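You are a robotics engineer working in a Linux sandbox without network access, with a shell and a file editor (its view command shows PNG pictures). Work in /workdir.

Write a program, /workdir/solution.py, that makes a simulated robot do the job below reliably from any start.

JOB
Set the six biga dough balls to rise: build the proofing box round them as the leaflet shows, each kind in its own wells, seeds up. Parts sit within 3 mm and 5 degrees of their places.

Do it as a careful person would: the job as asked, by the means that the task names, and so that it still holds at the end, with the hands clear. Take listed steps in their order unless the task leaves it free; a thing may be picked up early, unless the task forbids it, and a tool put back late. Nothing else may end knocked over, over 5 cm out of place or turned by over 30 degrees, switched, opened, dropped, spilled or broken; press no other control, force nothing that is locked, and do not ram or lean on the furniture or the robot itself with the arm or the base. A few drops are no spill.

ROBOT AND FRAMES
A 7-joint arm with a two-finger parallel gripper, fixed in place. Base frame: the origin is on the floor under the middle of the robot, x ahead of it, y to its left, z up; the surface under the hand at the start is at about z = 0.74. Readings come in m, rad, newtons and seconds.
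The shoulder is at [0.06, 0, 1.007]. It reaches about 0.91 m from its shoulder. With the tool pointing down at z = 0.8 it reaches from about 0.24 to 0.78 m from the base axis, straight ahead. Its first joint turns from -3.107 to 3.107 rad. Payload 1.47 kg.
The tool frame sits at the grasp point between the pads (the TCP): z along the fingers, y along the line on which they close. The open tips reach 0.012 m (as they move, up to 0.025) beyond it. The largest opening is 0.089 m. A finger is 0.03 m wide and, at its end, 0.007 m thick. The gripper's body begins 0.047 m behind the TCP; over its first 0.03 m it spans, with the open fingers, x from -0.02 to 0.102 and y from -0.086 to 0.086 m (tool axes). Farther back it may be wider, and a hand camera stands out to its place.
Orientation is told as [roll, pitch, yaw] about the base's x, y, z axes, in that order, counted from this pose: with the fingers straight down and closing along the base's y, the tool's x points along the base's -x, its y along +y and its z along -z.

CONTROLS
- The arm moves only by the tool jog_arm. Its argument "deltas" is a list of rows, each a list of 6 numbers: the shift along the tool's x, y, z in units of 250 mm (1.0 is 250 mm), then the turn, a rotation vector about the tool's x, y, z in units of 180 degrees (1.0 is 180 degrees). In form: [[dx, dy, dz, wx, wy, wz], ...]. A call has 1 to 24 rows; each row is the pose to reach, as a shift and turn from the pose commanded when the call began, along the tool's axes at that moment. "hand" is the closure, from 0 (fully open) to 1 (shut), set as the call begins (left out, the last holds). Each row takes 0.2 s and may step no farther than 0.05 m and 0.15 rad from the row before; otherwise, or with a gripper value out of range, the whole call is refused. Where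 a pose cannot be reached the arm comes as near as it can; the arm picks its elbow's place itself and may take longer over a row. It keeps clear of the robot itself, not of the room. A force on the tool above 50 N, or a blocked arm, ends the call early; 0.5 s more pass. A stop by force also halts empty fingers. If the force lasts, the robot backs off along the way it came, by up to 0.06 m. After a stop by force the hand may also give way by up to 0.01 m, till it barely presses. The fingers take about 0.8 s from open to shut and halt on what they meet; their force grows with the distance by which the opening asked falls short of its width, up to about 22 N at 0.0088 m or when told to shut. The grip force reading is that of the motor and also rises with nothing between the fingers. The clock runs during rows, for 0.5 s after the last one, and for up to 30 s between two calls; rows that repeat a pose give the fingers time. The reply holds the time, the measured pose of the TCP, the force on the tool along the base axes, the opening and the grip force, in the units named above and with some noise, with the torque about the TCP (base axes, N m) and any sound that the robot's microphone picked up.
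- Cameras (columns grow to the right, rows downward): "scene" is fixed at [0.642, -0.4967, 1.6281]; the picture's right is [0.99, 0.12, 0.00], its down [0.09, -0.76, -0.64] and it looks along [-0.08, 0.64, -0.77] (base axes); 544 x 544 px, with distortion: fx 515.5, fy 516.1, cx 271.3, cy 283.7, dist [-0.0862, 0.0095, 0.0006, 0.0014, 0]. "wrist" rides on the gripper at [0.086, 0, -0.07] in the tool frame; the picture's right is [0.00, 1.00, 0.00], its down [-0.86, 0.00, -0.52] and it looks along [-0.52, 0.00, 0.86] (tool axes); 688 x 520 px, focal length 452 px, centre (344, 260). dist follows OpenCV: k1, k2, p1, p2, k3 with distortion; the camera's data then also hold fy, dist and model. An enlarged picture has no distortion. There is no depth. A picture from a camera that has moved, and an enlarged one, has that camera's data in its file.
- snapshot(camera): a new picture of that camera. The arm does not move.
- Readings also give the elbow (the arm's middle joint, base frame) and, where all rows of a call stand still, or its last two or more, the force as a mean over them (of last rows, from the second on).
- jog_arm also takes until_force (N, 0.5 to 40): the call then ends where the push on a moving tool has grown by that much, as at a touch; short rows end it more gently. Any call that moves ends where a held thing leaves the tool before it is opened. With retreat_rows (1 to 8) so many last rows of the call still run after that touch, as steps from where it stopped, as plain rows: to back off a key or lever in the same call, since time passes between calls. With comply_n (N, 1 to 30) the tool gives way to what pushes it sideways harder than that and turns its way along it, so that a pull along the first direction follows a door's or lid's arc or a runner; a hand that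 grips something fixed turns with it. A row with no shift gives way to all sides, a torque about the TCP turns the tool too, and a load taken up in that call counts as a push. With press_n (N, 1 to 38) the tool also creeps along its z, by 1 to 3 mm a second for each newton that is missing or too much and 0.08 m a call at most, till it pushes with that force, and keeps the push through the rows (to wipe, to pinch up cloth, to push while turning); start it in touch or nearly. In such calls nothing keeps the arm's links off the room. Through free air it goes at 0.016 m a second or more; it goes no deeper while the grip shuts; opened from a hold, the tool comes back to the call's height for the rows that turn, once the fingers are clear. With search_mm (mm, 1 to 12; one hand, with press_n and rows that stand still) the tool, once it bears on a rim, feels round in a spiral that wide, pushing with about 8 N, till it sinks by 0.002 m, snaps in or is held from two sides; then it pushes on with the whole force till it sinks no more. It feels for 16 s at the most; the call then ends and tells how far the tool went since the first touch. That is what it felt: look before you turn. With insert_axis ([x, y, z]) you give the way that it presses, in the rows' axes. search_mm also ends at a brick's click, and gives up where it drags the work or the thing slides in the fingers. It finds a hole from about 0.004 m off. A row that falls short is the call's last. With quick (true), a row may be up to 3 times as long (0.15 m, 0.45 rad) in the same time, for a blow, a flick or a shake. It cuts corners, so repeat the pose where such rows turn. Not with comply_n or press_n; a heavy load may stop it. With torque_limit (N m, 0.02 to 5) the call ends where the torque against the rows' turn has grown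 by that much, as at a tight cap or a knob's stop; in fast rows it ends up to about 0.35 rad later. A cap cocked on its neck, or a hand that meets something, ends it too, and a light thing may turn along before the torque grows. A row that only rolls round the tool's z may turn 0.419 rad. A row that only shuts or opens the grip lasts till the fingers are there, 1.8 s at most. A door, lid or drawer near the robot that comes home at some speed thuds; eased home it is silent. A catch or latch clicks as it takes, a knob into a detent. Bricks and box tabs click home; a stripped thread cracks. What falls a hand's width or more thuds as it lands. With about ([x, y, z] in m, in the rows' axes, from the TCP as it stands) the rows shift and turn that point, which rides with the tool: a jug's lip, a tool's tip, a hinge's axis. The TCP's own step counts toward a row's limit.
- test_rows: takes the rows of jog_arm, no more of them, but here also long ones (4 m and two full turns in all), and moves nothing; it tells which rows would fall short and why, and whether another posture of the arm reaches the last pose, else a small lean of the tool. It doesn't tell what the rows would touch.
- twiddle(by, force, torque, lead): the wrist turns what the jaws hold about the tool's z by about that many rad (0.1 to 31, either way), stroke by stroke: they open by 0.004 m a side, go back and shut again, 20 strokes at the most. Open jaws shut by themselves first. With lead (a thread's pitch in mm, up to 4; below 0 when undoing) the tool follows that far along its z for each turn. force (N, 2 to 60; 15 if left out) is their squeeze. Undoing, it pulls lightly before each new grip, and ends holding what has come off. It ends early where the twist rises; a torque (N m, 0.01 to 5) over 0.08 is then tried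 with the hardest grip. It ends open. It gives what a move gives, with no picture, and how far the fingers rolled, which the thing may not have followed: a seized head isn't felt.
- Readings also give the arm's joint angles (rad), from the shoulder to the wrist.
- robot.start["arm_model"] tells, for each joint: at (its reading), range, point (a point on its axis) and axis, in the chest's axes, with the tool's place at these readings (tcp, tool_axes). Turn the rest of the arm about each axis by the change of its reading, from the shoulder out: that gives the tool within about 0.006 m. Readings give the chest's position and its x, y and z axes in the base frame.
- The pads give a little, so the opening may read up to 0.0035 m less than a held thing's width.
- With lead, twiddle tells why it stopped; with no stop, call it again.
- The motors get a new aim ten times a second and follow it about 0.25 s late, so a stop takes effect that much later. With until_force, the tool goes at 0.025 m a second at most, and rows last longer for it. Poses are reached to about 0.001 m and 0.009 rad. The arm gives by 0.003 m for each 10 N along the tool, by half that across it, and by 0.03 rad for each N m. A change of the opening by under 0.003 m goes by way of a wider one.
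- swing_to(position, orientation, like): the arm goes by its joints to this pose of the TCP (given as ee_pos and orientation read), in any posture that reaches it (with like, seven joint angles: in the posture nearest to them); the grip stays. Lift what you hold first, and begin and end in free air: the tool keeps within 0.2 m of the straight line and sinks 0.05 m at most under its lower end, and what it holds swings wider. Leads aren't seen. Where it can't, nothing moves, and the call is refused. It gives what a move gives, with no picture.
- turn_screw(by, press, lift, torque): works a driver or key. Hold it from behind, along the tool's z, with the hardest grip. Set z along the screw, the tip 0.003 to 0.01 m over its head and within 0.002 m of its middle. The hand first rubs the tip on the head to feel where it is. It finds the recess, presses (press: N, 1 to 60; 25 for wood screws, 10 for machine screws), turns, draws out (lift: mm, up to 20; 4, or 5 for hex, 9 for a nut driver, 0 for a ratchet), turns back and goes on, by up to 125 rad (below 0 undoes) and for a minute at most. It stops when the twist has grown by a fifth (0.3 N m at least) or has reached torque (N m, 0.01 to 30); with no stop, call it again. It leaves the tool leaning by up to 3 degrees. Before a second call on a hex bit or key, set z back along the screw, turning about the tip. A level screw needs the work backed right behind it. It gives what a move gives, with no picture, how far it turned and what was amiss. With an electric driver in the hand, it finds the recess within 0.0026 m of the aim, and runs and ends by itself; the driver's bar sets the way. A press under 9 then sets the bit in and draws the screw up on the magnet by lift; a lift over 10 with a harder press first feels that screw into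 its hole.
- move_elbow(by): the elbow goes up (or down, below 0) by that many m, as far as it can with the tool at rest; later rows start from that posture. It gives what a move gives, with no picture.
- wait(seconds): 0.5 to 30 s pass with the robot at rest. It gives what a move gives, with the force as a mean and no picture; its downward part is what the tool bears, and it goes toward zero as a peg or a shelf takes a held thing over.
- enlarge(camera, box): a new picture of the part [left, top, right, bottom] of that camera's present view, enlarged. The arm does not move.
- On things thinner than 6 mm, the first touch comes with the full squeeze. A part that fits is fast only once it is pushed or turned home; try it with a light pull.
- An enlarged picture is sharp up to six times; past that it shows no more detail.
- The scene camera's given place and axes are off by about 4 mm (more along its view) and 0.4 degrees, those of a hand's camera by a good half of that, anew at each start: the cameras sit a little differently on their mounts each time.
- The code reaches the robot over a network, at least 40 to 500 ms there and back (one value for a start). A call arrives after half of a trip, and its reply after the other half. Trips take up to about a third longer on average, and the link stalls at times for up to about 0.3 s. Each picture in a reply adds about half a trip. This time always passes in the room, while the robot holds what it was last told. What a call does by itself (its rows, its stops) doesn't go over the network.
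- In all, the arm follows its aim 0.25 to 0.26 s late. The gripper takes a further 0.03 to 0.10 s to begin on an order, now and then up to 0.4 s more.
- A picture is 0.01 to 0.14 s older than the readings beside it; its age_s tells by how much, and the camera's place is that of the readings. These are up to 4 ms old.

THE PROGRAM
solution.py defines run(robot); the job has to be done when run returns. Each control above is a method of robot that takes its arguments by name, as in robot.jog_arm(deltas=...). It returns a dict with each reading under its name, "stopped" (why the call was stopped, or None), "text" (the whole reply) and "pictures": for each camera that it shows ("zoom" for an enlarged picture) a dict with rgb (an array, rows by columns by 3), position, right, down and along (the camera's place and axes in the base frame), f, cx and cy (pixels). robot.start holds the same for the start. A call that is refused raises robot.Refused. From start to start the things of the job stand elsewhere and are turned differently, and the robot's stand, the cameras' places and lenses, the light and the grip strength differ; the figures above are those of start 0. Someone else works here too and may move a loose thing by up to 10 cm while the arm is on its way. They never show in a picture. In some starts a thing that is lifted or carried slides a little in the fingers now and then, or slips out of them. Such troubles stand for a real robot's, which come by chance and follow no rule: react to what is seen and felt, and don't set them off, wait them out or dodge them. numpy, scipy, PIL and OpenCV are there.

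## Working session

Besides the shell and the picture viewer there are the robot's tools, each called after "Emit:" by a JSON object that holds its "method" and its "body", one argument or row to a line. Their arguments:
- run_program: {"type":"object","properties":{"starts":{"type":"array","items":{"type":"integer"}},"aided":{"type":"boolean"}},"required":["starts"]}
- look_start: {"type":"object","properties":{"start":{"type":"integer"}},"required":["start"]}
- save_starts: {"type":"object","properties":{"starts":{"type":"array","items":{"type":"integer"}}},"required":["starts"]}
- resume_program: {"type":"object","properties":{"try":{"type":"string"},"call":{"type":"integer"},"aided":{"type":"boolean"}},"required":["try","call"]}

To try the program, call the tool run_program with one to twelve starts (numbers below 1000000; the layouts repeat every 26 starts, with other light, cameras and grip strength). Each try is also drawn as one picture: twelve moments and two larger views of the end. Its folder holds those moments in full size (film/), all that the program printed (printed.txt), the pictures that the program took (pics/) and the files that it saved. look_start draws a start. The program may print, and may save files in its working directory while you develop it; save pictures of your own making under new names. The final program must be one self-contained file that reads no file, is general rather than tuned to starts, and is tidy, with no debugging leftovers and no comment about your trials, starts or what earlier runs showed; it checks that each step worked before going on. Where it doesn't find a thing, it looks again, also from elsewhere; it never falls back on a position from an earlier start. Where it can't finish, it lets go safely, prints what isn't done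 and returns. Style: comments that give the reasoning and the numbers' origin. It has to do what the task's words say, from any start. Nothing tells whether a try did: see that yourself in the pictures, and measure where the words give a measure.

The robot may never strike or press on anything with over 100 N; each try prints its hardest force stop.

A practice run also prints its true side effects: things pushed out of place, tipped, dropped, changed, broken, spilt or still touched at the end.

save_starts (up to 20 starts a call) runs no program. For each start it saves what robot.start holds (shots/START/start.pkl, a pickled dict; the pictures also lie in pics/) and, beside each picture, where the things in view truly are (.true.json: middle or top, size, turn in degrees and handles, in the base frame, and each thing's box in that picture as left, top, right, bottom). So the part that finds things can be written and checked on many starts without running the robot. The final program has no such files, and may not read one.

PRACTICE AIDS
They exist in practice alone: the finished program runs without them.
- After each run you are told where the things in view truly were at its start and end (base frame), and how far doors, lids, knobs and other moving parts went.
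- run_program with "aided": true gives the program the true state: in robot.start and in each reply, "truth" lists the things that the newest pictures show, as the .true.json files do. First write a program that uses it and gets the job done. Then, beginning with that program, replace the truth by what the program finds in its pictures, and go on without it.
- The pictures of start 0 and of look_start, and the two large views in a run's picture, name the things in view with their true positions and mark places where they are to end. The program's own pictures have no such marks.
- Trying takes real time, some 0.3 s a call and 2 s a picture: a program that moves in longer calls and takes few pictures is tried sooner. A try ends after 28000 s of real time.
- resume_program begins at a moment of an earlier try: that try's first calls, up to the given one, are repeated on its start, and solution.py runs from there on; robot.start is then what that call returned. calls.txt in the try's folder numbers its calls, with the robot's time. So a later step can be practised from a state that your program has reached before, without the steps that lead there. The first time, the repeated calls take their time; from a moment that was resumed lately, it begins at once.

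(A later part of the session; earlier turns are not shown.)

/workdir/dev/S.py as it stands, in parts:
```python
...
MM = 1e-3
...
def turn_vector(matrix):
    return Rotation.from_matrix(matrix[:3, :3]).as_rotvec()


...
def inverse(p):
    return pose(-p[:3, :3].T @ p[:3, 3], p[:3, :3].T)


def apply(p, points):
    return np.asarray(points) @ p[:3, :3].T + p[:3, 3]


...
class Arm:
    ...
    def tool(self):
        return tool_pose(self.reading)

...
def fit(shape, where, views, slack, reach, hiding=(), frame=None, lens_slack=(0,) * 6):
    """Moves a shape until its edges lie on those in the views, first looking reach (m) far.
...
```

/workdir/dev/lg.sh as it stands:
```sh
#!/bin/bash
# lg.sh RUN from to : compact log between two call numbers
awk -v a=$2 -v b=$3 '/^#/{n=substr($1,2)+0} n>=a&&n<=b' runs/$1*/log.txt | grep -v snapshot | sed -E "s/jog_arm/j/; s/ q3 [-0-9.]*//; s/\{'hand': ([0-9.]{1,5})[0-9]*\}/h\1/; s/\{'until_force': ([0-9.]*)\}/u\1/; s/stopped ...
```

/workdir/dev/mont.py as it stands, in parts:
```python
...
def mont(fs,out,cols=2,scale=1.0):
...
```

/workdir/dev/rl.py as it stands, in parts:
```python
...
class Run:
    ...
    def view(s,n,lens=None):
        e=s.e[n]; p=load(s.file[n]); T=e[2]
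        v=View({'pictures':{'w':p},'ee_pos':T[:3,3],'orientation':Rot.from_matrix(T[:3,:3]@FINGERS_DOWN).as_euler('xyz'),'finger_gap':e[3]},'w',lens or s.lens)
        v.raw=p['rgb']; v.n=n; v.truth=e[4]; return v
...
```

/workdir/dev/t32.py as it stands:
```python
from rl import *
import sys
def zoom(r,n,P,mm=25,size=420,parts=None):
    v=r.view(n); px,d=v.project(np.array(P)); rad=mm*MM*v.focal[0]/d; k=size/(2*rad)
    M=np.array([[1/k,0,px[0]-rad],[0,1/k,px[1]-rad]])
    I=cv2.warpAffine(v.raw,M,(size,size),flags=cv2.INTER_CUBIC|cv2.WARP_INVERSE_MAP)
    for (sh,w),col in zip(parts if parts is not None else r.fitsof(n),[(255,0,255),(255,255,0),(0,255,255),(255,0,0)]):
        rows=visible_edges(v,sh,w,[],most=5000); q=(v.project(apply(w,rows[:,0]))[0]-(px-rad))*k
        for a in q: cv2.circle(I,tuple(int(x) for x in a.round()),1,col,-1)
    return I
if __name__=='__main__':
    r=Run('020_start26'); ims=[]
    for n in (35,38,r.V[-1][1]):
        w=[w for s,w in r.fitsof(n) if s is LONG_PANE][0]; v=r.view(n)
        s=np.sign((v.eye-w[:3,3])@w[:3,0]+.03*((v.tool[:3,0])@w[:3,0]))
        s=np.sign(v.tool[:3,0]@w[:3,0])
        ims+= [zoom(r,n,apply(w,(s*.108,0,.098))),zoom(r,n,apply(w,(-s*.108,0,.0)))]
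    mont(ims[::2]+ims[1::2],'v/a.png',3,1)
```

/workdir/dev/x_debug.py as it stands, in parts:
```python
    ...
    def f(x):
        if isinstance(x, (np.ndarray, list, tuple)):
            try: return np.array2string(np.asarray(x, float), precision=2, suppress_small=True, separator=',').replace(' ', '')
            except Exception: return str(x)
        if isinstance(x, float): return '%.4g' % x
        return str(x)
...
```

Emit:
{"method": "run_program", "body": {
  "starts": [44,26]
}}

```text
start 44: the program ran to its end; ended at 904 s after 306 calls; force stops 0; side effects: none; picture: runs/022_start44/film.png
truly, at the start (base frame, m): proofing box base middle [0.423, 0.382, 0.799], turned -43.0 degrees; terracotta warming tile middle [0.319, 0.242, 0.748], turned -49.0 degrees; roll pan middle [0.686, 0.232, 0.752], turned -49.0 degrees; wooden rail middle [0.476, 0.519, 0.75], turned -42.0 degrees; wooden rail middle [0.533, 0.543, 0.75], turned 140.0 degrees; floured dough ball middle [0.557, -0.035, 0.763], turned -31.0 degrees; floured dough ball middle [0.613, 0.1, 0.77], turned 17.0 degrees; poppy seed dough ball middle [0.554, 0.17, 0.77], turned 80.0 degrees; poppy seed dough ball middle [0.248, 0.351, 0.758], turned -102.0 degrees; flax seed dough ball middle [0.66, -0.042, 0.758], turned -104.0 degrees; flax seed dough ball middle [0.433, 0.177, 0.758], turned 46.0 degrees; short side pane middle [0.27, 0.616, 0.797], turned -26.0 degrees; short side pane middle [0.287, 0.652, 0.797], turned -26.0 degrees; long side pane middle [0.305, 0.688, 0.797], turned -26.0 degrees; long side pane middle [0.323, 0.724, 0.797], turned -26.0 degrees; proofing box lid middle [0.139, 0.52, 0.759], turned -49.0 degrees
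truly, at the end (base frame, m): proofing box base middle [0.423, 0.382, 0.799], turned -43.0 degrees; terracotta warming tile middle [0.319, 0.242, 0.748], turned -49.0 degrees; roll pan middle [0.686, 0.232, 0.752], turned -49.0 degrees; wooden rail middle [0.476, 0.519, 0.75], turned -42.0 degrees; wooden rail middle [0.533, 0.543, 0.75], turned 140.0 degrees; floured dough ball middle [0.557, -0.035, 0.763], turned -31.0 degrees; floured dough ball middle [0.613, 0.1, 0.77], turned 17.0 degrees; poppy seed dough ball middle [0.554, 0.17, 0.77], turned 80.0 degrees; poppy seed dough ball middle [0.248, 0.351, 0.758], turned -102.0 degrees; flax seed dough ball middle [0.66, -0.042, 0.758], turned -104.0 degrees; flax seed dough ball middle [0.433, 0.177, 0.758], turned 46.0 degrees; short side pane middle [0.236, 0.55, 0.797], turned -27.0 degrees; short side pane middle [0.255, 0.585, 0.797], turned -27.0 degrees; long side pane middle [0.481, 0.445, 0.809], turned -43.0 degrees; long side pane middle [0.316, 0.707, 0.758], turned -27.0 degrees; proofing box lid middle [0.117, 0.492, 0.759], turned -49.0 degrees
lost []
Trying again: the long side pane is not where it was.
Trying again: the long side pane is not where it was.
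Trying again: there is no way to take the long side pane.
Trying again: there is no way to take the long side pane.
Trying again: there is no way to take the long side pane.
Trying again: there is no way to take the long side pane.
Trying again: there is no way to take the long side pane.
Trying again: there is no way to take the long side pane.
Traceback (most recent call last):
  File "solution.py", line 1811, in run
    try: job(robot)
         ~~~^^^^^^^
  File "solution.py", line 1826, in job
    c.put(k, c.one(hk), seat)
    ~~~~~^^^^^^^^^^^^^^^^^^^^
  File "solution.py", line 1737, in put
    raise Trouble(f"the {kind.name} is not in its place")
<run_path>.Trouble: the long side pane is not in its place

start 26: the program ran to its end; ended at 192 s after 106 calls; force stops 0; side effects: proof pane2 is still touched; picture: runs/022_start26/film.png
truly, at the start (base frame, m): proofing box base middle [0.426, 0.299, 0.799], turned -45.0 degrees; terracotta warming tile middle [0.277, 0.217, 0.748], turned 157.0 degrees; roll pan middle [0.682, 0.154, 0.752], turned -42.0 degrees; wooden rail middle [0.472, 0.438, 0.75], turned 139.0 degrees; wooden rail middle [0.58, 0.394, 0.75], turned -44.0 degrees; floured dough ball middle [0.426, 0.054, 0.77], turned -169.0 degrees; floured dough ball middle [0.636, -0.137, 0.758], turned 97.0 degrees; poppy seed dough ball middle [0.824, 0.194, 0.758], turned 147.0 degrees; poppy seed dough ball middle [0.535, 0.11, 0.77], turned -45.0 degrees; flax seed dough ball middle [0.561, -0.038, 0.77], turned -15.0 degrees; flax seed dough ball middle [0.725, 0.286, 0.758], turned 23.0 degrees; short side pane middle [0.245, 0.573, 0.797], turned -50.0 degrees; short side pane middle [0.276, 0.599, 0.797],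 turned -50.0 degrees; long side pane middle [0.307, 0.624, 0.797], turned -50.0 degrees; long side pane middle [0.338, 0.65, 0.797], turned -50.0 degrees; proofing box lid middle [0.164, 0.449, 0.759], turned -44.0 degrees
truly, at the end (base frame, m): proofing box base middle [0.426, 0.299, 0.799], turned -45.0 degrees; terracotta warming tile middle [0.277, 0.217, 0.748], turned 157.0 degrees; roll pan middle [0.682, 0.154, 0.752], turned -42.0 degrees; wooden rail middle [0.472, 0.438, 0.75], turned 139.0 degrees; wooden rail middle [0.58, 0.394, 0.75], turned -44.0 degrees; floured dough ball middle [0.426, 0.054, 0.77], turned -169.0 degrees; floured dough ball middle [0.636, -0.137, 0.758], turned 97.0 degrees; poppy seed dough ball middle [0.824, 0.194, 0.758], turned 147.0 degrees; poppy seed dough ball middle [0.535, 0.11, 0.77], turned -45.0 degrees; flax seed dough ball middle [0.561, -0.038, 0.77], turned -15.0 degrees; flax seed dough ball middle [0.725, 0.286, 0.758], turned 23.0 degrees; short side pane middle [0.245, 0.573, 0.797], turned -50.0 degrees; short side pane middle [0.276, 0.599, 0.797], turned -50.0 degrees; long side pane middle [0.326, 0.277, 0.934], turned -44.0 degrees; long side pane middle [0.487, 0.359, 0.809], turned -45.0 degrees; proofing box lid middle [0.164, 0.449, 0.759], turned -44.0 degrees
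lost ['leaflet']
Trying again: the long side pane is not seen in the hand.
Trying again: the long side pane is not seen in the hand.
Trying again: the long side pane is not seen in the hand.
Trying again: the long side pane is not seen in the hand.
Trying again: the long side pane is not seen in the hand.
Trying again: the long side pane is not seen in the hand.
Traceback (most recent call last):
  File "solution.py", line 1811, in run
    try: job(robot)
         ~~~^^^^^^^
  File "solution.py", line 1826, in job
    c.put(k, c.one(hk), seat)
    ~~~~~^^^^^^^^^^^^^^^^^^^^
  File "solution.py", line 1737, in put
    raise Trouble(f"the {kind.name} is not in its place")
<run_path>.Trouble: the long side pane is not in its place
```

```bash
cd /workdir && dev/lg.sh 022_start26 48 100 170; echo; dev/lg.sh 022_start44 24 62 170 | grep -v cand
```

```text
#48 114.7 j 3  [512.3,332.5,966.2] F [-1.,0.1,-1.] [-0.04,-0.03,0.01] gap 4.8/26N 
entry False [-1.4,0.9,-0.1,-0.04,-0.05,0.03] -0.06363 -3.133
#49 119.0 j 18 u7 [512.6,332.2,875.9] F [-0.3,0.6,-0.1] [-0.13,-0.13,0.04] gap 4.8/27N 
#50 121.2 j 8 u7 [513.1,332.5,870.4] F [-0.9,0.,2.2] [-0.2,-0.2,-0.04] gap 4.8/27N 
left -1.008
#51 122.5 j 1 h0.898 [513.1,332.6,868.7] F [0.1,0.2,-0.7] [0.01,0.01,-0.01] gap 7.9/0N 
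#52 124.1 j 5  [513.3,331.1,908.4] F [0.2,0.1,0.6] [0.,0.,-0.01] gap 7.9/0N 
  fit BASE [53.] d [-0.21,-0.03,0.] [0.,0.,-1.73] sup 0.95 0.92 at [426.55,298.29,740.29] -45.18
  fit LONG_PANE [53.] d [0.79,-0.16,0.] [0.08,0.1,0.07] sup 1.00 1.00 at [487.64,357.87,760.29] -45.18
check [0.79,-0.16,0.] 0.004052 0.007131
===== 11 long side pane after call 53
#54 126.0 j 1 h0.831 [513.3,331.2,908.3] F [-0.5,0.6,1.3] [0.,0.,-0.01] gap 14.9/0N 
#55 128.4 swing_to 0  [332.9,595.7,918.5] F [-0.4,-0.1,-0.8] [0.03,0.,-0.01] gap 14.9/0N 
  fit LONG_PANE [56.] d [-1.14,0.43,-0.16] [-0.37,0.23,1.01] sup 0.96 0.62 at [306.16,624.65,749.35] -50.53
#57 131.2 j 3 u4 [331.6,597.5,898.3] F [-0.5,0.5,0.2] [0.02,-0.01,0.01] gap 14.9/0N 
  fit LONG_PANE [56.,58.] d [0.25,-0.08,-0.23] [-0.12,0.49,-0.37] sup 0.96 0.62 at [306.25,624.41,749.12] -50.55
#59 132.8 j 3  [331.8,597.4,898.2] F [0.,-0.2,-0.2] [0.02,0.,-0.02] gap 14.9/0N 
#60 135.7 j 11 u4 [331.5,597.1,858.3] F [-0.5,0.7,-0.6] [-0.03,0.03,-0.04] gap 14.9/0N 
#61 136.9 j 1 h1.0 [331.5,597.1,858.4] F [0.7,0.2,-0.2] [0.01,0.03,0.02] gap 5.3/27N 
#62 138.5 j 5  [331.8,597.,888.] F [0.4,-0.1,-1.6] [-0.03,-0.03,-0.01] gap 4.9/27N 
#63 139.7 j 3  [331.8,596.9,887.9] F [-0.6,0.3,-1.3] [-0.03,0.01,-0.03] gap 4.9/26N 
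weight 1.1
#64 141.6 j 6  [330.1,597.1,984.1] F [0.5,0.2,-0.3] [-0.01,0.01,-0.03] gap 4.9/26N 
  fit LONG_PANE [65.] d [-0.1,0.44,1.26] [-0.71,-16.2,2.91] sup 0.92 1.00 at [306.64,623.16,872.89] -50.72
#66 144.9 j 11  [355.7,245.4,985.2] F [-1.5,0.5,-0.3] [-0.03,-0.02,0.01] gap 4.9/27N 
  fit LONG_PANE [67.] d [-0.35,0.1,0.51] [-0.15,-13.24,-0.51] sup 0.94 1.00 at [331.8,270.36,873.42] -45.48
  fit BASE [67.] d [0.18,0.56,0.] [0.,0.,2.48] sup 0.77 0.65 at [427.08,298.55,740.29] -45.04
#68 146.5 j 3  [391.5,211.2,984.3] F [0.1,-0.1,-0.4] [-0.03,-0.04,-0.01] gap 4.9/26N 
#69 147.7 j 2 u4 [391.6,211.4,974.8] F [-0.7,0.,-0.4] [-0.03,-0.01,0.01] gap 4.9/27N 
  fit LONG_PANE [70.] d [-0.06,-0.22,0.1] [0.42,-0.32,-1.58] sup 0.93 1.00 at [365.86,236.6,863.41] -44.98
  fit BASE [67.,70.] d [-0.21,-0.04,0.] [0.,0.,-0.04] sup 0.78 0.62 at [426.91,298.67,740.29] -45.04
settle [0.54,1.66,-0.12] [1.84,-0.77,-1.05]
#71 149.2 j 2  [392.,213.6,974.9] F [0.5,-0.1,-0.9] [0.01,-0.03,0.01] gap 4.9/26N 
settle [0.25,-0.44,-0.22] [2.54,-1.47,-2.08]
#72 150.4 j 3  [392.,213.5,974.9] F [-0.3,-0.8,-0.9] [-0.05,-0.05,-0.01] gap 4.9/26N 
#73 152.8 j 9 u3 [392.1,214.6,967.1] F [0.,0.4,-0.3] [-0.01,-0.03,0.01] gap 4.9/27N 
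#74 154.1 j 3  [391.9,214.4,966.7] F [-0.1,-0.1,-1.1] [-0.01,0.01,-0.03] gap 4.9/27N 
entry False [0.2,0.7,-0.2,0.04,0.06,-0.02] 0.0707 -2.982
#75 157.9 j 19 u7 [393.6,214.7,906.8] F [-1.,0.,0.6] [-0.11,-0.01,0.01] gap 5.2/26N TOUCH15
left 35.26
#76 159.2 j 7 u7 [393.3,214.4,904.1] F [-1.5,0.5,-0.5] [-0.02,0.06,0.04] gap 5.2/27N TOUCH3
left 32.79
#77 160.3 j 6 u7 [393.3,214.5,904.] F [-0.4,0.6,0.7] [0.1,0.11,0.01] gap 5.2/26N TOUCH2
left 32.72
#78 162.1 j 6  [393.5,214.6,974.8] F [0.4,0.4,-0.8] [-0.05,-0.04,0.01] gap 4.3/26N 
#79 163.2 j 2  [392.1,212.5,975.] F [-0.2,-0.1,-0.9] [-0.05,-0.1,0.02] gap 4.3/27N 
#80 164.2 j 2 u4 [392.1,212.6,975.] F [-0.2,-0.1,-0.9] [-0.03,-0.04,0.] gap 4.3/27N 
  fit LONG_PANE [81.] d [-3.05,0.36,-7.25] [2.15,327.84,8.72] sup 0.49 0.62 at [344.97,260.08,888.44] -45.47
  fit BASE [67.,81.] d [0.06,0.18,0.] [0.,0.,0.78] sup 0.78 0.64 at [427.08,298.76,740.29] -45.00
settle [21.65,-21.79,-25.15] [-229.62,-235.75,9.07]
#82 166.4 j 5  [392.4,213.9,966.8] F [-1.2,1.2,-0.5] [0.11,0.16,0.] gap 4.3/26N 
settle [-0.8,-1.8,-0.27] [-10.6,-0.92,-1.35]
#83 167.4 j 2  [391.4,212.1,966.6] F [0.,-0.9,-0.5] [0.01,-0.01,0.04] gap 4.3/26N 
settle [-0.25,1.32,0.36] [2.59,2.95,0.7]
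#84 168.5 j 2  [390.9,213.3,967.3] F [0.,1.,-0.4] [-0.03,-0.05,-0.03] gap 4.3/27N 
#85 169.7 j 3  [391.,213.2,967.2] F [-0.9,0.1,0.5] [0.,-0.02,0.01] gap 4.3/27N 
#86 172.1 j 9 u3 [391.3,212.6,958.] F [0.4,-0.2,-1.8] [-0.01,-0.03,-0.01] gap 4.3/27N 
#87 173.4 j 3  [391.3,212.6,957.9] F [0.9,1.2,-0.5] [-0.05,-0.01,-0.03] gap 4.3/27N 
entry False [1.8,1.1,-1.,-0.05,0.01,-0.04] -0.02828 -4.165
#88 176.3 j 18 u7 [392.2,212.6,913.2] F [1.2,0.3,1.6] [0.19,0.17,-0.04] gap 4.3/26N TOUCH12
left 49.77
#89 177.6 j 9 u7 [392.7,211.8,910.8] F [-0.4,0.4,-0.6] [-0.07,-0.03,0.] gap 4.3/27N TOUCH3
left 48.05
#90 178.8 j 9 u7 [393.,212.,908.4] F [1.9,-1.3,3.5] [0.24,0.28,-0.02] gap 4.3/27N TOUCH3
left 46.32
#91 179.9 j 9 u7 [392.8,212.4,908.4] F [0.4,-0.8,0.8] [0.21,0.25,-0.03] gap 4.3/26N TOUCH2
left 46.4
#92 181.5 j 5  [395.4,211.6,966.1] F [0.1,-0.3,-1.] [-0.03,-0.03,-0.05] gap 4.3/26N 
#93 182.6 j 2  [395.4,211.4,965.9] F [0.1,-0.2,-0.7] [-0.03,-0.02,-0.01] gap 4.3/27N 
#94 183.6 j 2 u4 [395.4,211.4,965.9] F [0.1,0.,-1.1] [0.,-0.02,-0.01] gap 4.3/26N 
  fit LONG_PANE [95.] d [0.18,-1.3,0.28] [-1.58,-5.99,-8.42] sup 0.25 0.00 at [368.1,237.29,862.81] -44.66
TROUBLE the long side pane is not seen in the hand
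#96 184.9 j 2  [395.1,210.7,976.4] F [-0.3,0.8,-1.2] [-0.03,-0.05,0.01] gap 4.3/27N 
#97 186.0 swing_to 0  [355.5,248.6,976.6] F [-0.2,0.4,-1.2] [0.,-0.03,0.04] gap 4.3/26N 
  fit LONG_PANE [98.] d [-2.13,0.99,-2.] [2.42,72.54,8.47] sup 0.05 0.03 at [327.04,278.73,878.49] -45.29
TROUBLE the long side pane is not seen in the hand
#99 187.5 swing_to 0  [356.,248.4,976.6] F [0.3,0.1,-1.7] [-0.03,-0.05,0.02] gap 4.3/26N 
  fit LONG_PANE [100.] d [0.19,-1.5,0.35] [-1.6,-6.68,-9.03] sup 0.25 0.00 at [329.86,271.64,872.52] -44.26
TROUBLE the long side pane is not seen in the hand

#24 83.0 swing_to 0  [275.3,615.3,919.3] F [-0.1,0.2,0.7] [0.01,-0.02,0.] gap 15.2/0N 
  fit SHORT_PANE [25.] d [0.05,0.04,-0.77] [-0.7,1.42,-1.04] sup 1.00 1.00 at [267.92,615.21,749.3] -26.38
#26 84.9 j 3 u4 [275.3,615.2,898.] F [-0.1,-0.7,-0.7] [0.01,0.01,0.02] gap 15.2/0N 
  fit SHORT_PANE [25.,27.] d [0.52,0.14,-0.5] [-0.4,0.33,-1.21] sup 0.95 0.86 at [268.45,615.1,748.81] -26.45
#28 86.3 j 3  [275.4,615.2,898.1] F [-0.3,-1.7,-0.5] [-0.03,0.,0.03] gap 15.2/0N 
#29 89.1 j 11 u4 [277.,614.,857.3] F [0.6,0.4,0.2] [-0.01,-0.01,-0.04] gap 15.2/0N 
#30 90.1 j 1 h1.0 [277.,614.,857.4] F [0.3,0.3,-0.6] [-0.01,-0.02,0.02] gap 4.8/27N 
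#31 94.1 j 17 u15 [243.6,548.,857.7] F [-0.3,2.3,0.9] [0.24,-0.13,-0.06] gap 5.1/26N 
slid 73.97 75
#32 95.1 j 1 h0.831 [243.7,546.7,856.5] F [0.6,-1.1,-0.9] [0.04,-0.03,0.02] gap 15.1/0N 
#33 96.7 j 5  [244.3,547.4,896.5] F [0.,0.,-0.4] [-0.02,0.02,0.] gap 15.1/0N 
#34 98.7 swing_to 0  [322.5,641.9,919.5] F [0.1,0.3,-0.6] [-0.01,-0.01,-0.03] gap 15.1/0N 
  fit LONG_PANE [35.] d [-0.87,-1.57,-0.59] [1.08,0.49,-6.57] sup 1.00 1.00 at [286.89,655.39,750.5] -26.56
#36 100.5 j 3 u4 [320.8,639.8,900.1] F [-0.2,-0.8,-0.2] [0.,-0.02,-0.04] gap 15.1/0N 
  fit LONG_PANE [35.,37.] d [0.27,0.14,-0.35] [0.37,0.45,0.6] sup 0.98 0.88 at [287.19,655.4,750.16] -26.53
#38 102.0 j 3  [320.7,639.9,900.2] F [-0.6,-0.4,0.8] [-0.01,0.01,-0.04] gap 15.1/0N 
#39 104.7 j 11 u4 [321.2,640.,858.3] F [0.,-0.5,0.6] [-0.02,-0.01,0.01] gap 15.1/0N 
#40 105.7 j 1 h1.0 [321.5,640.4,858.2] F [0.1,0.5,-0.9] [0.11,-0.04,-0.07] gap 4.9/27N 
#41 107.3 j 5  [319.6,640.1,888.9] F [-0.7,-1.1,-0.7] [-0.02,-0.06,-0.01] gap 4.9/27N 
#42 108.4 j 3  [319.6,640.2,888.9] F [-0.2,-0.6,-1.6] [-0.01,-0.05,-0.01] gap 4.9/27N 
weight 2.4
#43 110.8 j 15 u8 [320.8,639.9,880.5] F [0.4,0.3,0.1] [-0.05,0.,-0.01] gap 4.6/27N TOUCH9
#44 111.7 j 1 h0.831 [320.8,639.4,880.1] F [-0.2,0.4,0.4] [-0.01,-0.04,0.] gap 15.0/0N 
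#45 113.3 j 5  [320.8,639.6,921.] F [0.7,-0.5,-0.1] [-0.02,-0.01,-0.03] gap 15.0/0N 
TROUBLE the long side pane is not where it was
#46 114.7 j 1 h0.0 [321.5,639.,920.6] F [0.6,-0.3,-0.2] [-0.01,-0.01,0.] gap 88.7/0N 
#47 118.0 swing_to 0  [275.,619.8,1066.1] F [-0.6,0.2,0.5] [0.01,0.,0.] gap 88.7/0N 
#49 120.3 swing_to 0  [290.1,650.6,1068.9] F [0.6,-0.5,0.2] [0.02,-0.05,-0.04] gap 88.7/0N 
  fit LONG_PANE [48.,50.] d [-5.8,1.36,-0.] [10.27,-0.08,24.12] sup 0.35 0.19 at [296.48,668.08,748.] 153.43
  fit LONG_PANE [48.,50.] d [0.02,0.02,0.] [0.2,-0.04,0.01] sup 0.35 0.19 at [296.46,668.07,748.] 153.43
  fit LONG_PANE [50.] d [4.91,1.76,0.1] [-7.32,-0.05,54.4] sup 0.47 0.12 at [87.65,502.88,748.1] 129.82
  fit LONG_PANE [50.] d [0.04,-0.72,0.1] [-7.33,0.05,0.83] sup 0.46 0.12 at [88.17,503.38,748.2] 129.87
  fit LONG_PANE [48.,50.] d [3.59,0.34,-0.08] [-30.22,-0.21,24.23] sup 0.22 0.00 at [296.67,741.38,747.92] 153.43
  fit LONG_PANE [48.,50.] d [-0.5,-0.75,-0.03] [-7.95,-0.01,-0.74] sup 0.21 0.00 at [297.45,741.83,747.89] 153.39
FOUND long side pane [88.17,503.38,748.2] -50.13 0.8393
#51 124.6 j 1 h0.831 [290.2,650.4,1068.1] F [0.,-0.3,-1.] [0.,0.04,-0.02] gap 15.3/0N 
#52 126.8 swing_to 0  [109.,473.8,917.1] F [0.7,0.1,-0.2] [-0.01,-0.01,-0.01] gap 14.9/0N 
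  fit LONG_PANE [53.] d [-0.99,-3.49,-0.02] [2.,0.,22.51] sup 0.05 0.04 at [84.86,501.9,748.18] -48.84
TROUBLE the long side pane is not where it was
#54 128.6 j 1 h0.0 [109.3,474.,917.1] F [-0.4,-0.3,0.7] [0.02,0.02,-0.01] gap 88.5/0N 
#55 130.4 swing_to 0  [86.1,466.1,1064.1] F [0.8,-0.1,-0.3] [0.01,-0.01,-0.02] gap 88.5/0N 
#57 132.9 swing_to 0  [19.7,527.,1057.6] F [0.1,0.4,0.] [0.,0.02,-0.02] gap 88.5/0N 
  fit LONG_PANE [56.,58.] d [-0.69,1.8,0.06] [1.09,0.34,23.59] sup 0.20 0.03 at [251.76,646.08,748.06] 153.40
  fit LONG_PANE [56.,58.] d [0.24,0.21,0.1] [1.55,0.2,-0.28] sup 0.20 0.04 at [251.46,646.,748.17] 153.38
  fit LONG_PANE [56.,58.] d [1.14,5.14,0.09] [30.98,0.37,-58.39] sup 0.12 0.00 at [55.37,457.49,748.09] 127.58
  fit LONG_PANE [56.,58.] d [0.3,-1.27,0.49] [-14.42,1.53,-1.41] sup 0.12 0.00 at [56.2,458.5,748.58] 127.50
  fit LONG_PANE [56.,58.] d [3.82,2.24,-0.03] [1.62,0.18,26.1] sup 0.09 0.00 at [219.61,707.49,747.97] 157.76
  fit LONG_PANE [56.,58.] d [0.07,-0.89,-0.] [-1.43,-0.12,-6.95] sup 0.09 0.00 at [219.88,708.34,747.97] 157.36
#59 138.0 swing_to 0  [159.2,518.5,1057.8] F [0.,-0.6,0.7] [-0.02,0.02,-0.04] gap 88.5/0N 
  fit LONG_PANE [56.,58.,60.] d [-3.26,0.65,-0.3] [-7.88,-0.36,24.61] sup 0.20 0.01 at [278.57,633.9,747.7] 153.45
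  fit LONG_PANE [56.,58.,60.] d [0.1,-1.38,-0.3] [-12.11,-1.03,0.92] sup 0.24 0.00 at [279.1,635.18,747.41] 153.51
  fit LONG_PANE [56.,58.,60.] d [8.56,-0.33,0.38] [-34.79,-1.36,22.37] sup 0.08 0.10 at [94.64,462.68,748.38] 132.21
  fit LONG_PANE [56.,58.,60.] d [0.34,-0.25,0.16] [-3.64,-1.37,-1.12] sup 0.09 0.09 at [94.6,463.1,748.54] 132.14
  fit LONG_PANE [56.,58.,60.] d [5.72,-3.16,0.95] [-54.11,-0.81,-6.52] sup 0.10 0.02 at [206.64,526.39,748.95] 130.55
  fit LONG_PANE [56.,58.,60.] d [0.08,-0.55,0.23] [-5.57,-0.86,0.7] sup 0.10 0.03 at [207.01,526.81,749.18] 130.59
#61 146.1 swing_to 0  [80.4,486.9,1066.2] F [0.4,0.4,0.6] [0.01,-0.03,-0.01] gap 88.5/0N 
  fit LONG_PANE [56.,58.,60.,62.] d [-3.19,0.32,-0.37] [-10.76,-0.81,25.11] sup 0.21 0.00 at [278.67,634.22,747.63] 153.48
  fit LONG_PANE [56.,58.,60.,62.] d [0.07,-1.25,-0.24] [-11.26,-0.96,0.68] sup 0.23 0.00 at [279.17,635.37,747.39] 153.52
  fit LONG_PANE [56.,58.,60.,62.] d [6.95,-2.94,1.61] [-50.95,-1.66,-6.61] sup 0.08 0.04 at [205.67,527.17,749.61] 130.55
  fit LONG_PANE [56.,58.,60.,62.] d [-0.72,-0.75,-0.08] [-8.11,-1.91,0.64] sup 0.09 0.03 at [206.71,527.11,749.53] 130.58
  fit LONG_PANE [56.,58.,60.,62.] d [1.57,-3.68,-0.05] [1.29,-0.07,-49.3] sup 0.08 0.00 at [184.04,680.,747.95] 153.44
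  fit LONG_PANE [56.,58.,60.,62.] d [-0.12,0.,-0.06] [0.58,-0.02,-0.26] sup 0.08 0.00 at [184.14,679.94,747.9] 153.43
```

View /workdir/runs/022_start44/film.png

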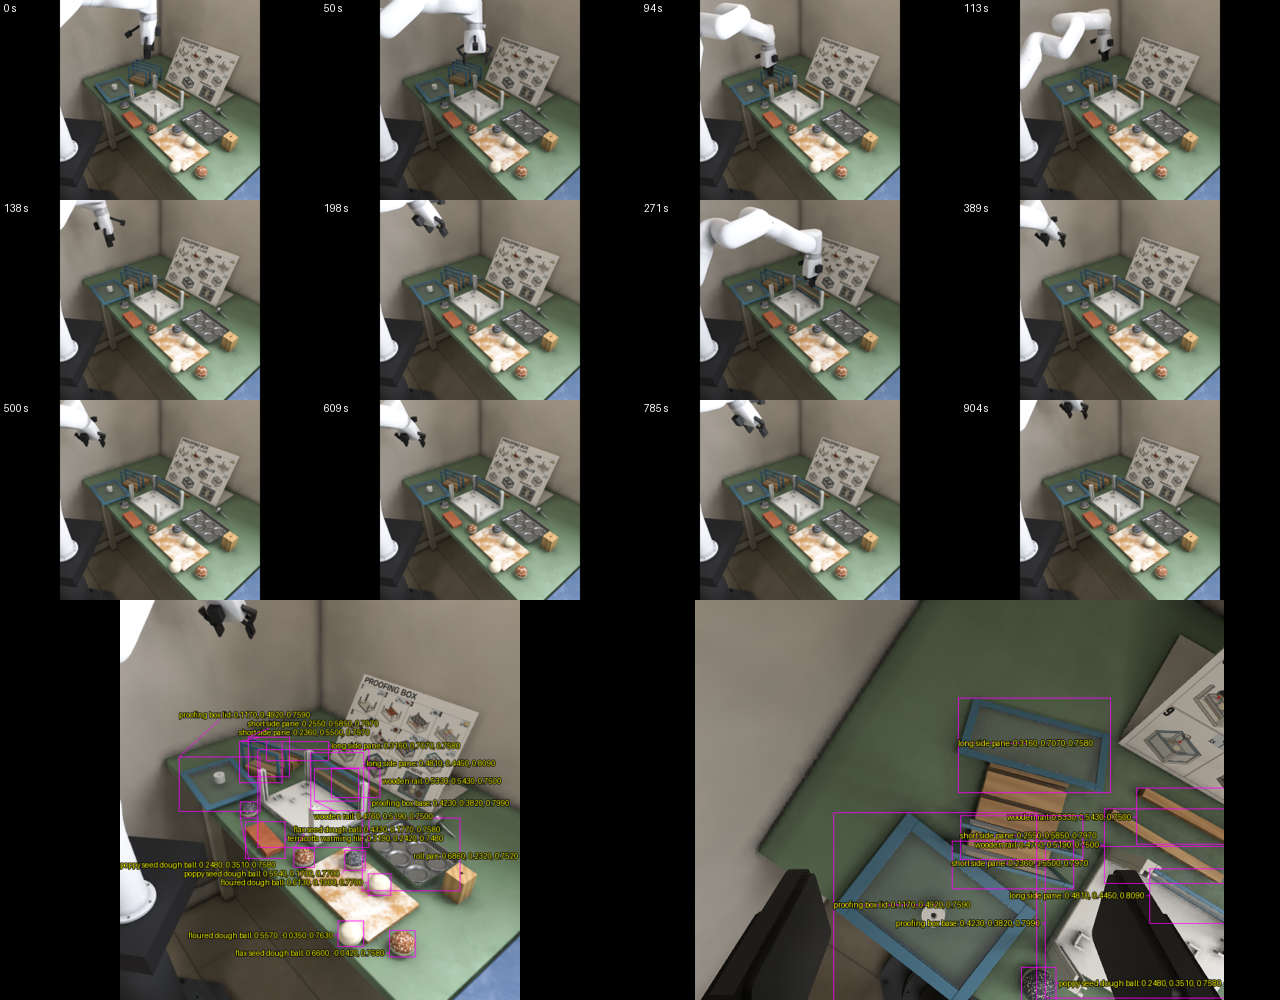

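```bash
cd /workdir && cat > dev/t33.py <<'E'
from t32 import *
for run in('022_start26','022_start44','020_start26'):
  r=Run(run); print(run,turn_vector(r.lens.fix)/MM)
  for e in r.fits:
    if e[1] in('LONG_PANE','SHORT_PANE') and e[6]>.8 and e[4][-1]<72 and e[4][-1]>24:
        sh=getattr(S,e[1]); v=r.view(e[4][-1]); f=fit(sh,e[3],[v],np.array((4,1,3,20,60,8))*MM,3*MM,frame=v.tool); w=f.where; L=inverse(v.tool)@w
        s=np.sign(L[0,0]); h=sh.box[1,0]
        print(e[4],'z %.0f'%(w[2,3]/MM),'bottom',apply(L,(s*h,0,0))/MM,'top',apply(L,(s*h,0,.098))/MM,'in hand %.1f world %.1f tool %.1f'%(L[2,0]*s/MM,-w[2,0]*s/MM,-v.tool[2,0]/MM),'%.2f %.2f'%f[1:])
r=Run('022_start26'); ims=[]
for n in (56,58,65,67,70,81,95):
    v=r.view(n); a=v.raw[0:200,304:384]; ims.append(cv2.resize(a,None,fx=2.25,fy=3,interpolation=cv2.INTER_NEAREST))
mont(ims,'v/a.png',7,1)
E
python3 dev/t33.py
```

```text
022_start26 [-3.05 -1.27  6.81]
[27] z 748 bottom [144.25  -0.49 172.33] top [144.76  -0.28  74.33] in hand 5.2 world 8.2 tool 3.0 0.96 0.62
[27, 29] z 747 bottom [141.47  -0.83 152.46] top [142.22  -0.51  54.46] in hand 7.6 world 9.6 tool 2.0 0.96 0.62
[39] z 872 bottom [144.05   0.21 113.33] top [145.24   0.38  15.33] in hand 12.1 world 0.1 tool -12.0 0.80 0.00
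[53] z 756 bottom [138.96   0.6  158.58] top [144.14   0.8   60.72] in hand 52.8 world 35.8 tool -17.0 0.96 0.62
[56] z 749 bottom [147.27   0.31 168.82] top [146.7    0.24  70.82] in hand -5.8 world -7.8 tool -2.0 0.96 0.62
[56, 58] z 748 bottom [143.83  -0.31 150.11] top [143.66  -0.3   52.11] in hand -1.7 world -3.7 tool -2.0 0.96 0.62
[65] z 873 bottom [143.18   0.43 112.93] top [144.51   0.3   14.94] in hand 13.6 world 13.6 tool 0.0 0.86 0.50
[67] z 873 bottom [141.46   0.47 115.15] top [144.05   0.32  17.19] in hand 26.4 world 14.4 tool -12.0 0.92 1.00
[70] z 863 bottom [141.51  -0.01 115.21] top [144.12  -0.13  17.24] in hand 26.6 world 0.6 tool -26.0 0.92 1.00
022_start44 [ 1.84 -6.34 -1.86]
[25] z 749 bottom [ 85.82   0.5  169.24] top [84.81  0.28 71.24] in hand -10.3 world -10.3 tool 0.0 1.00 1.00
[25, 27] z 748 bottom [ 83.54   0.59 150.16] top [84.02  0.29 52.17] in hand 4.9 world 2.9 tool -2.0 1.00 1.00
[35] z 748 bottom [143.14  -0.54 172.55] top [143.79  -0.89  74.55] in hand 6.7 world 3.7 tool -3.0 1.00 1.00
[35, 37] z 747 bottom [141.77   2.17 153.91] top [142.66   1.61  55.91] in hand 9.0 world 6.1 tool -3.0 0.99 0.88
020_start26 [-1.75 -0.21  7.26]
[27] z 748 bottom [ 73.29   1.71 168.35] top [73.01  0.96 70.35] in hand -2.9 world -0.9 tool 2.0 0.97 0.93
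[27, 29] z 745 bottom [ 72.71   0.01 151.31] top [72.27  0.34 53.31] in hand -4.5 world -7.5 tool -3.0 0.95 0.87
[35] z 869 bottom [ 72.46  -0.02 112.51] top [71.49  0.27 14.51] in hand -9.9 world -11.9 tool -2.0 0.97 0.95
[38] z 863 bottom [ 72.16   0.01 112.49] top [71.51  0.27 14.5 ] in hand -6.7 world -1.7 tool 5.0 0.97 0.95
[49] z 861 bottom [ 72.36   0.76 112.22] top [71.35  0.09 14.23] in hand -10.3 world -14.4 tool -4.0 0.97 0.95
[60] z 862 bottom [ 72.52   0.92 112.02] top [71.61  0.33 14.03] in hand -9.3 world -13.3 tool -4.0 0.97 0.95
[68] z 871 bottom [ 73.02   1.11 111.58] top [71.36  0.24 13.6 ] in hand -17.0 world -17.0 tool -0.0 0.97 0.95
[71] z 864 bottom [ 72.82   1.08 111.63] top [71.23  0.33 13.64] in hand -16.2 world -0.2 tool 16.0 0.97 0.95
```

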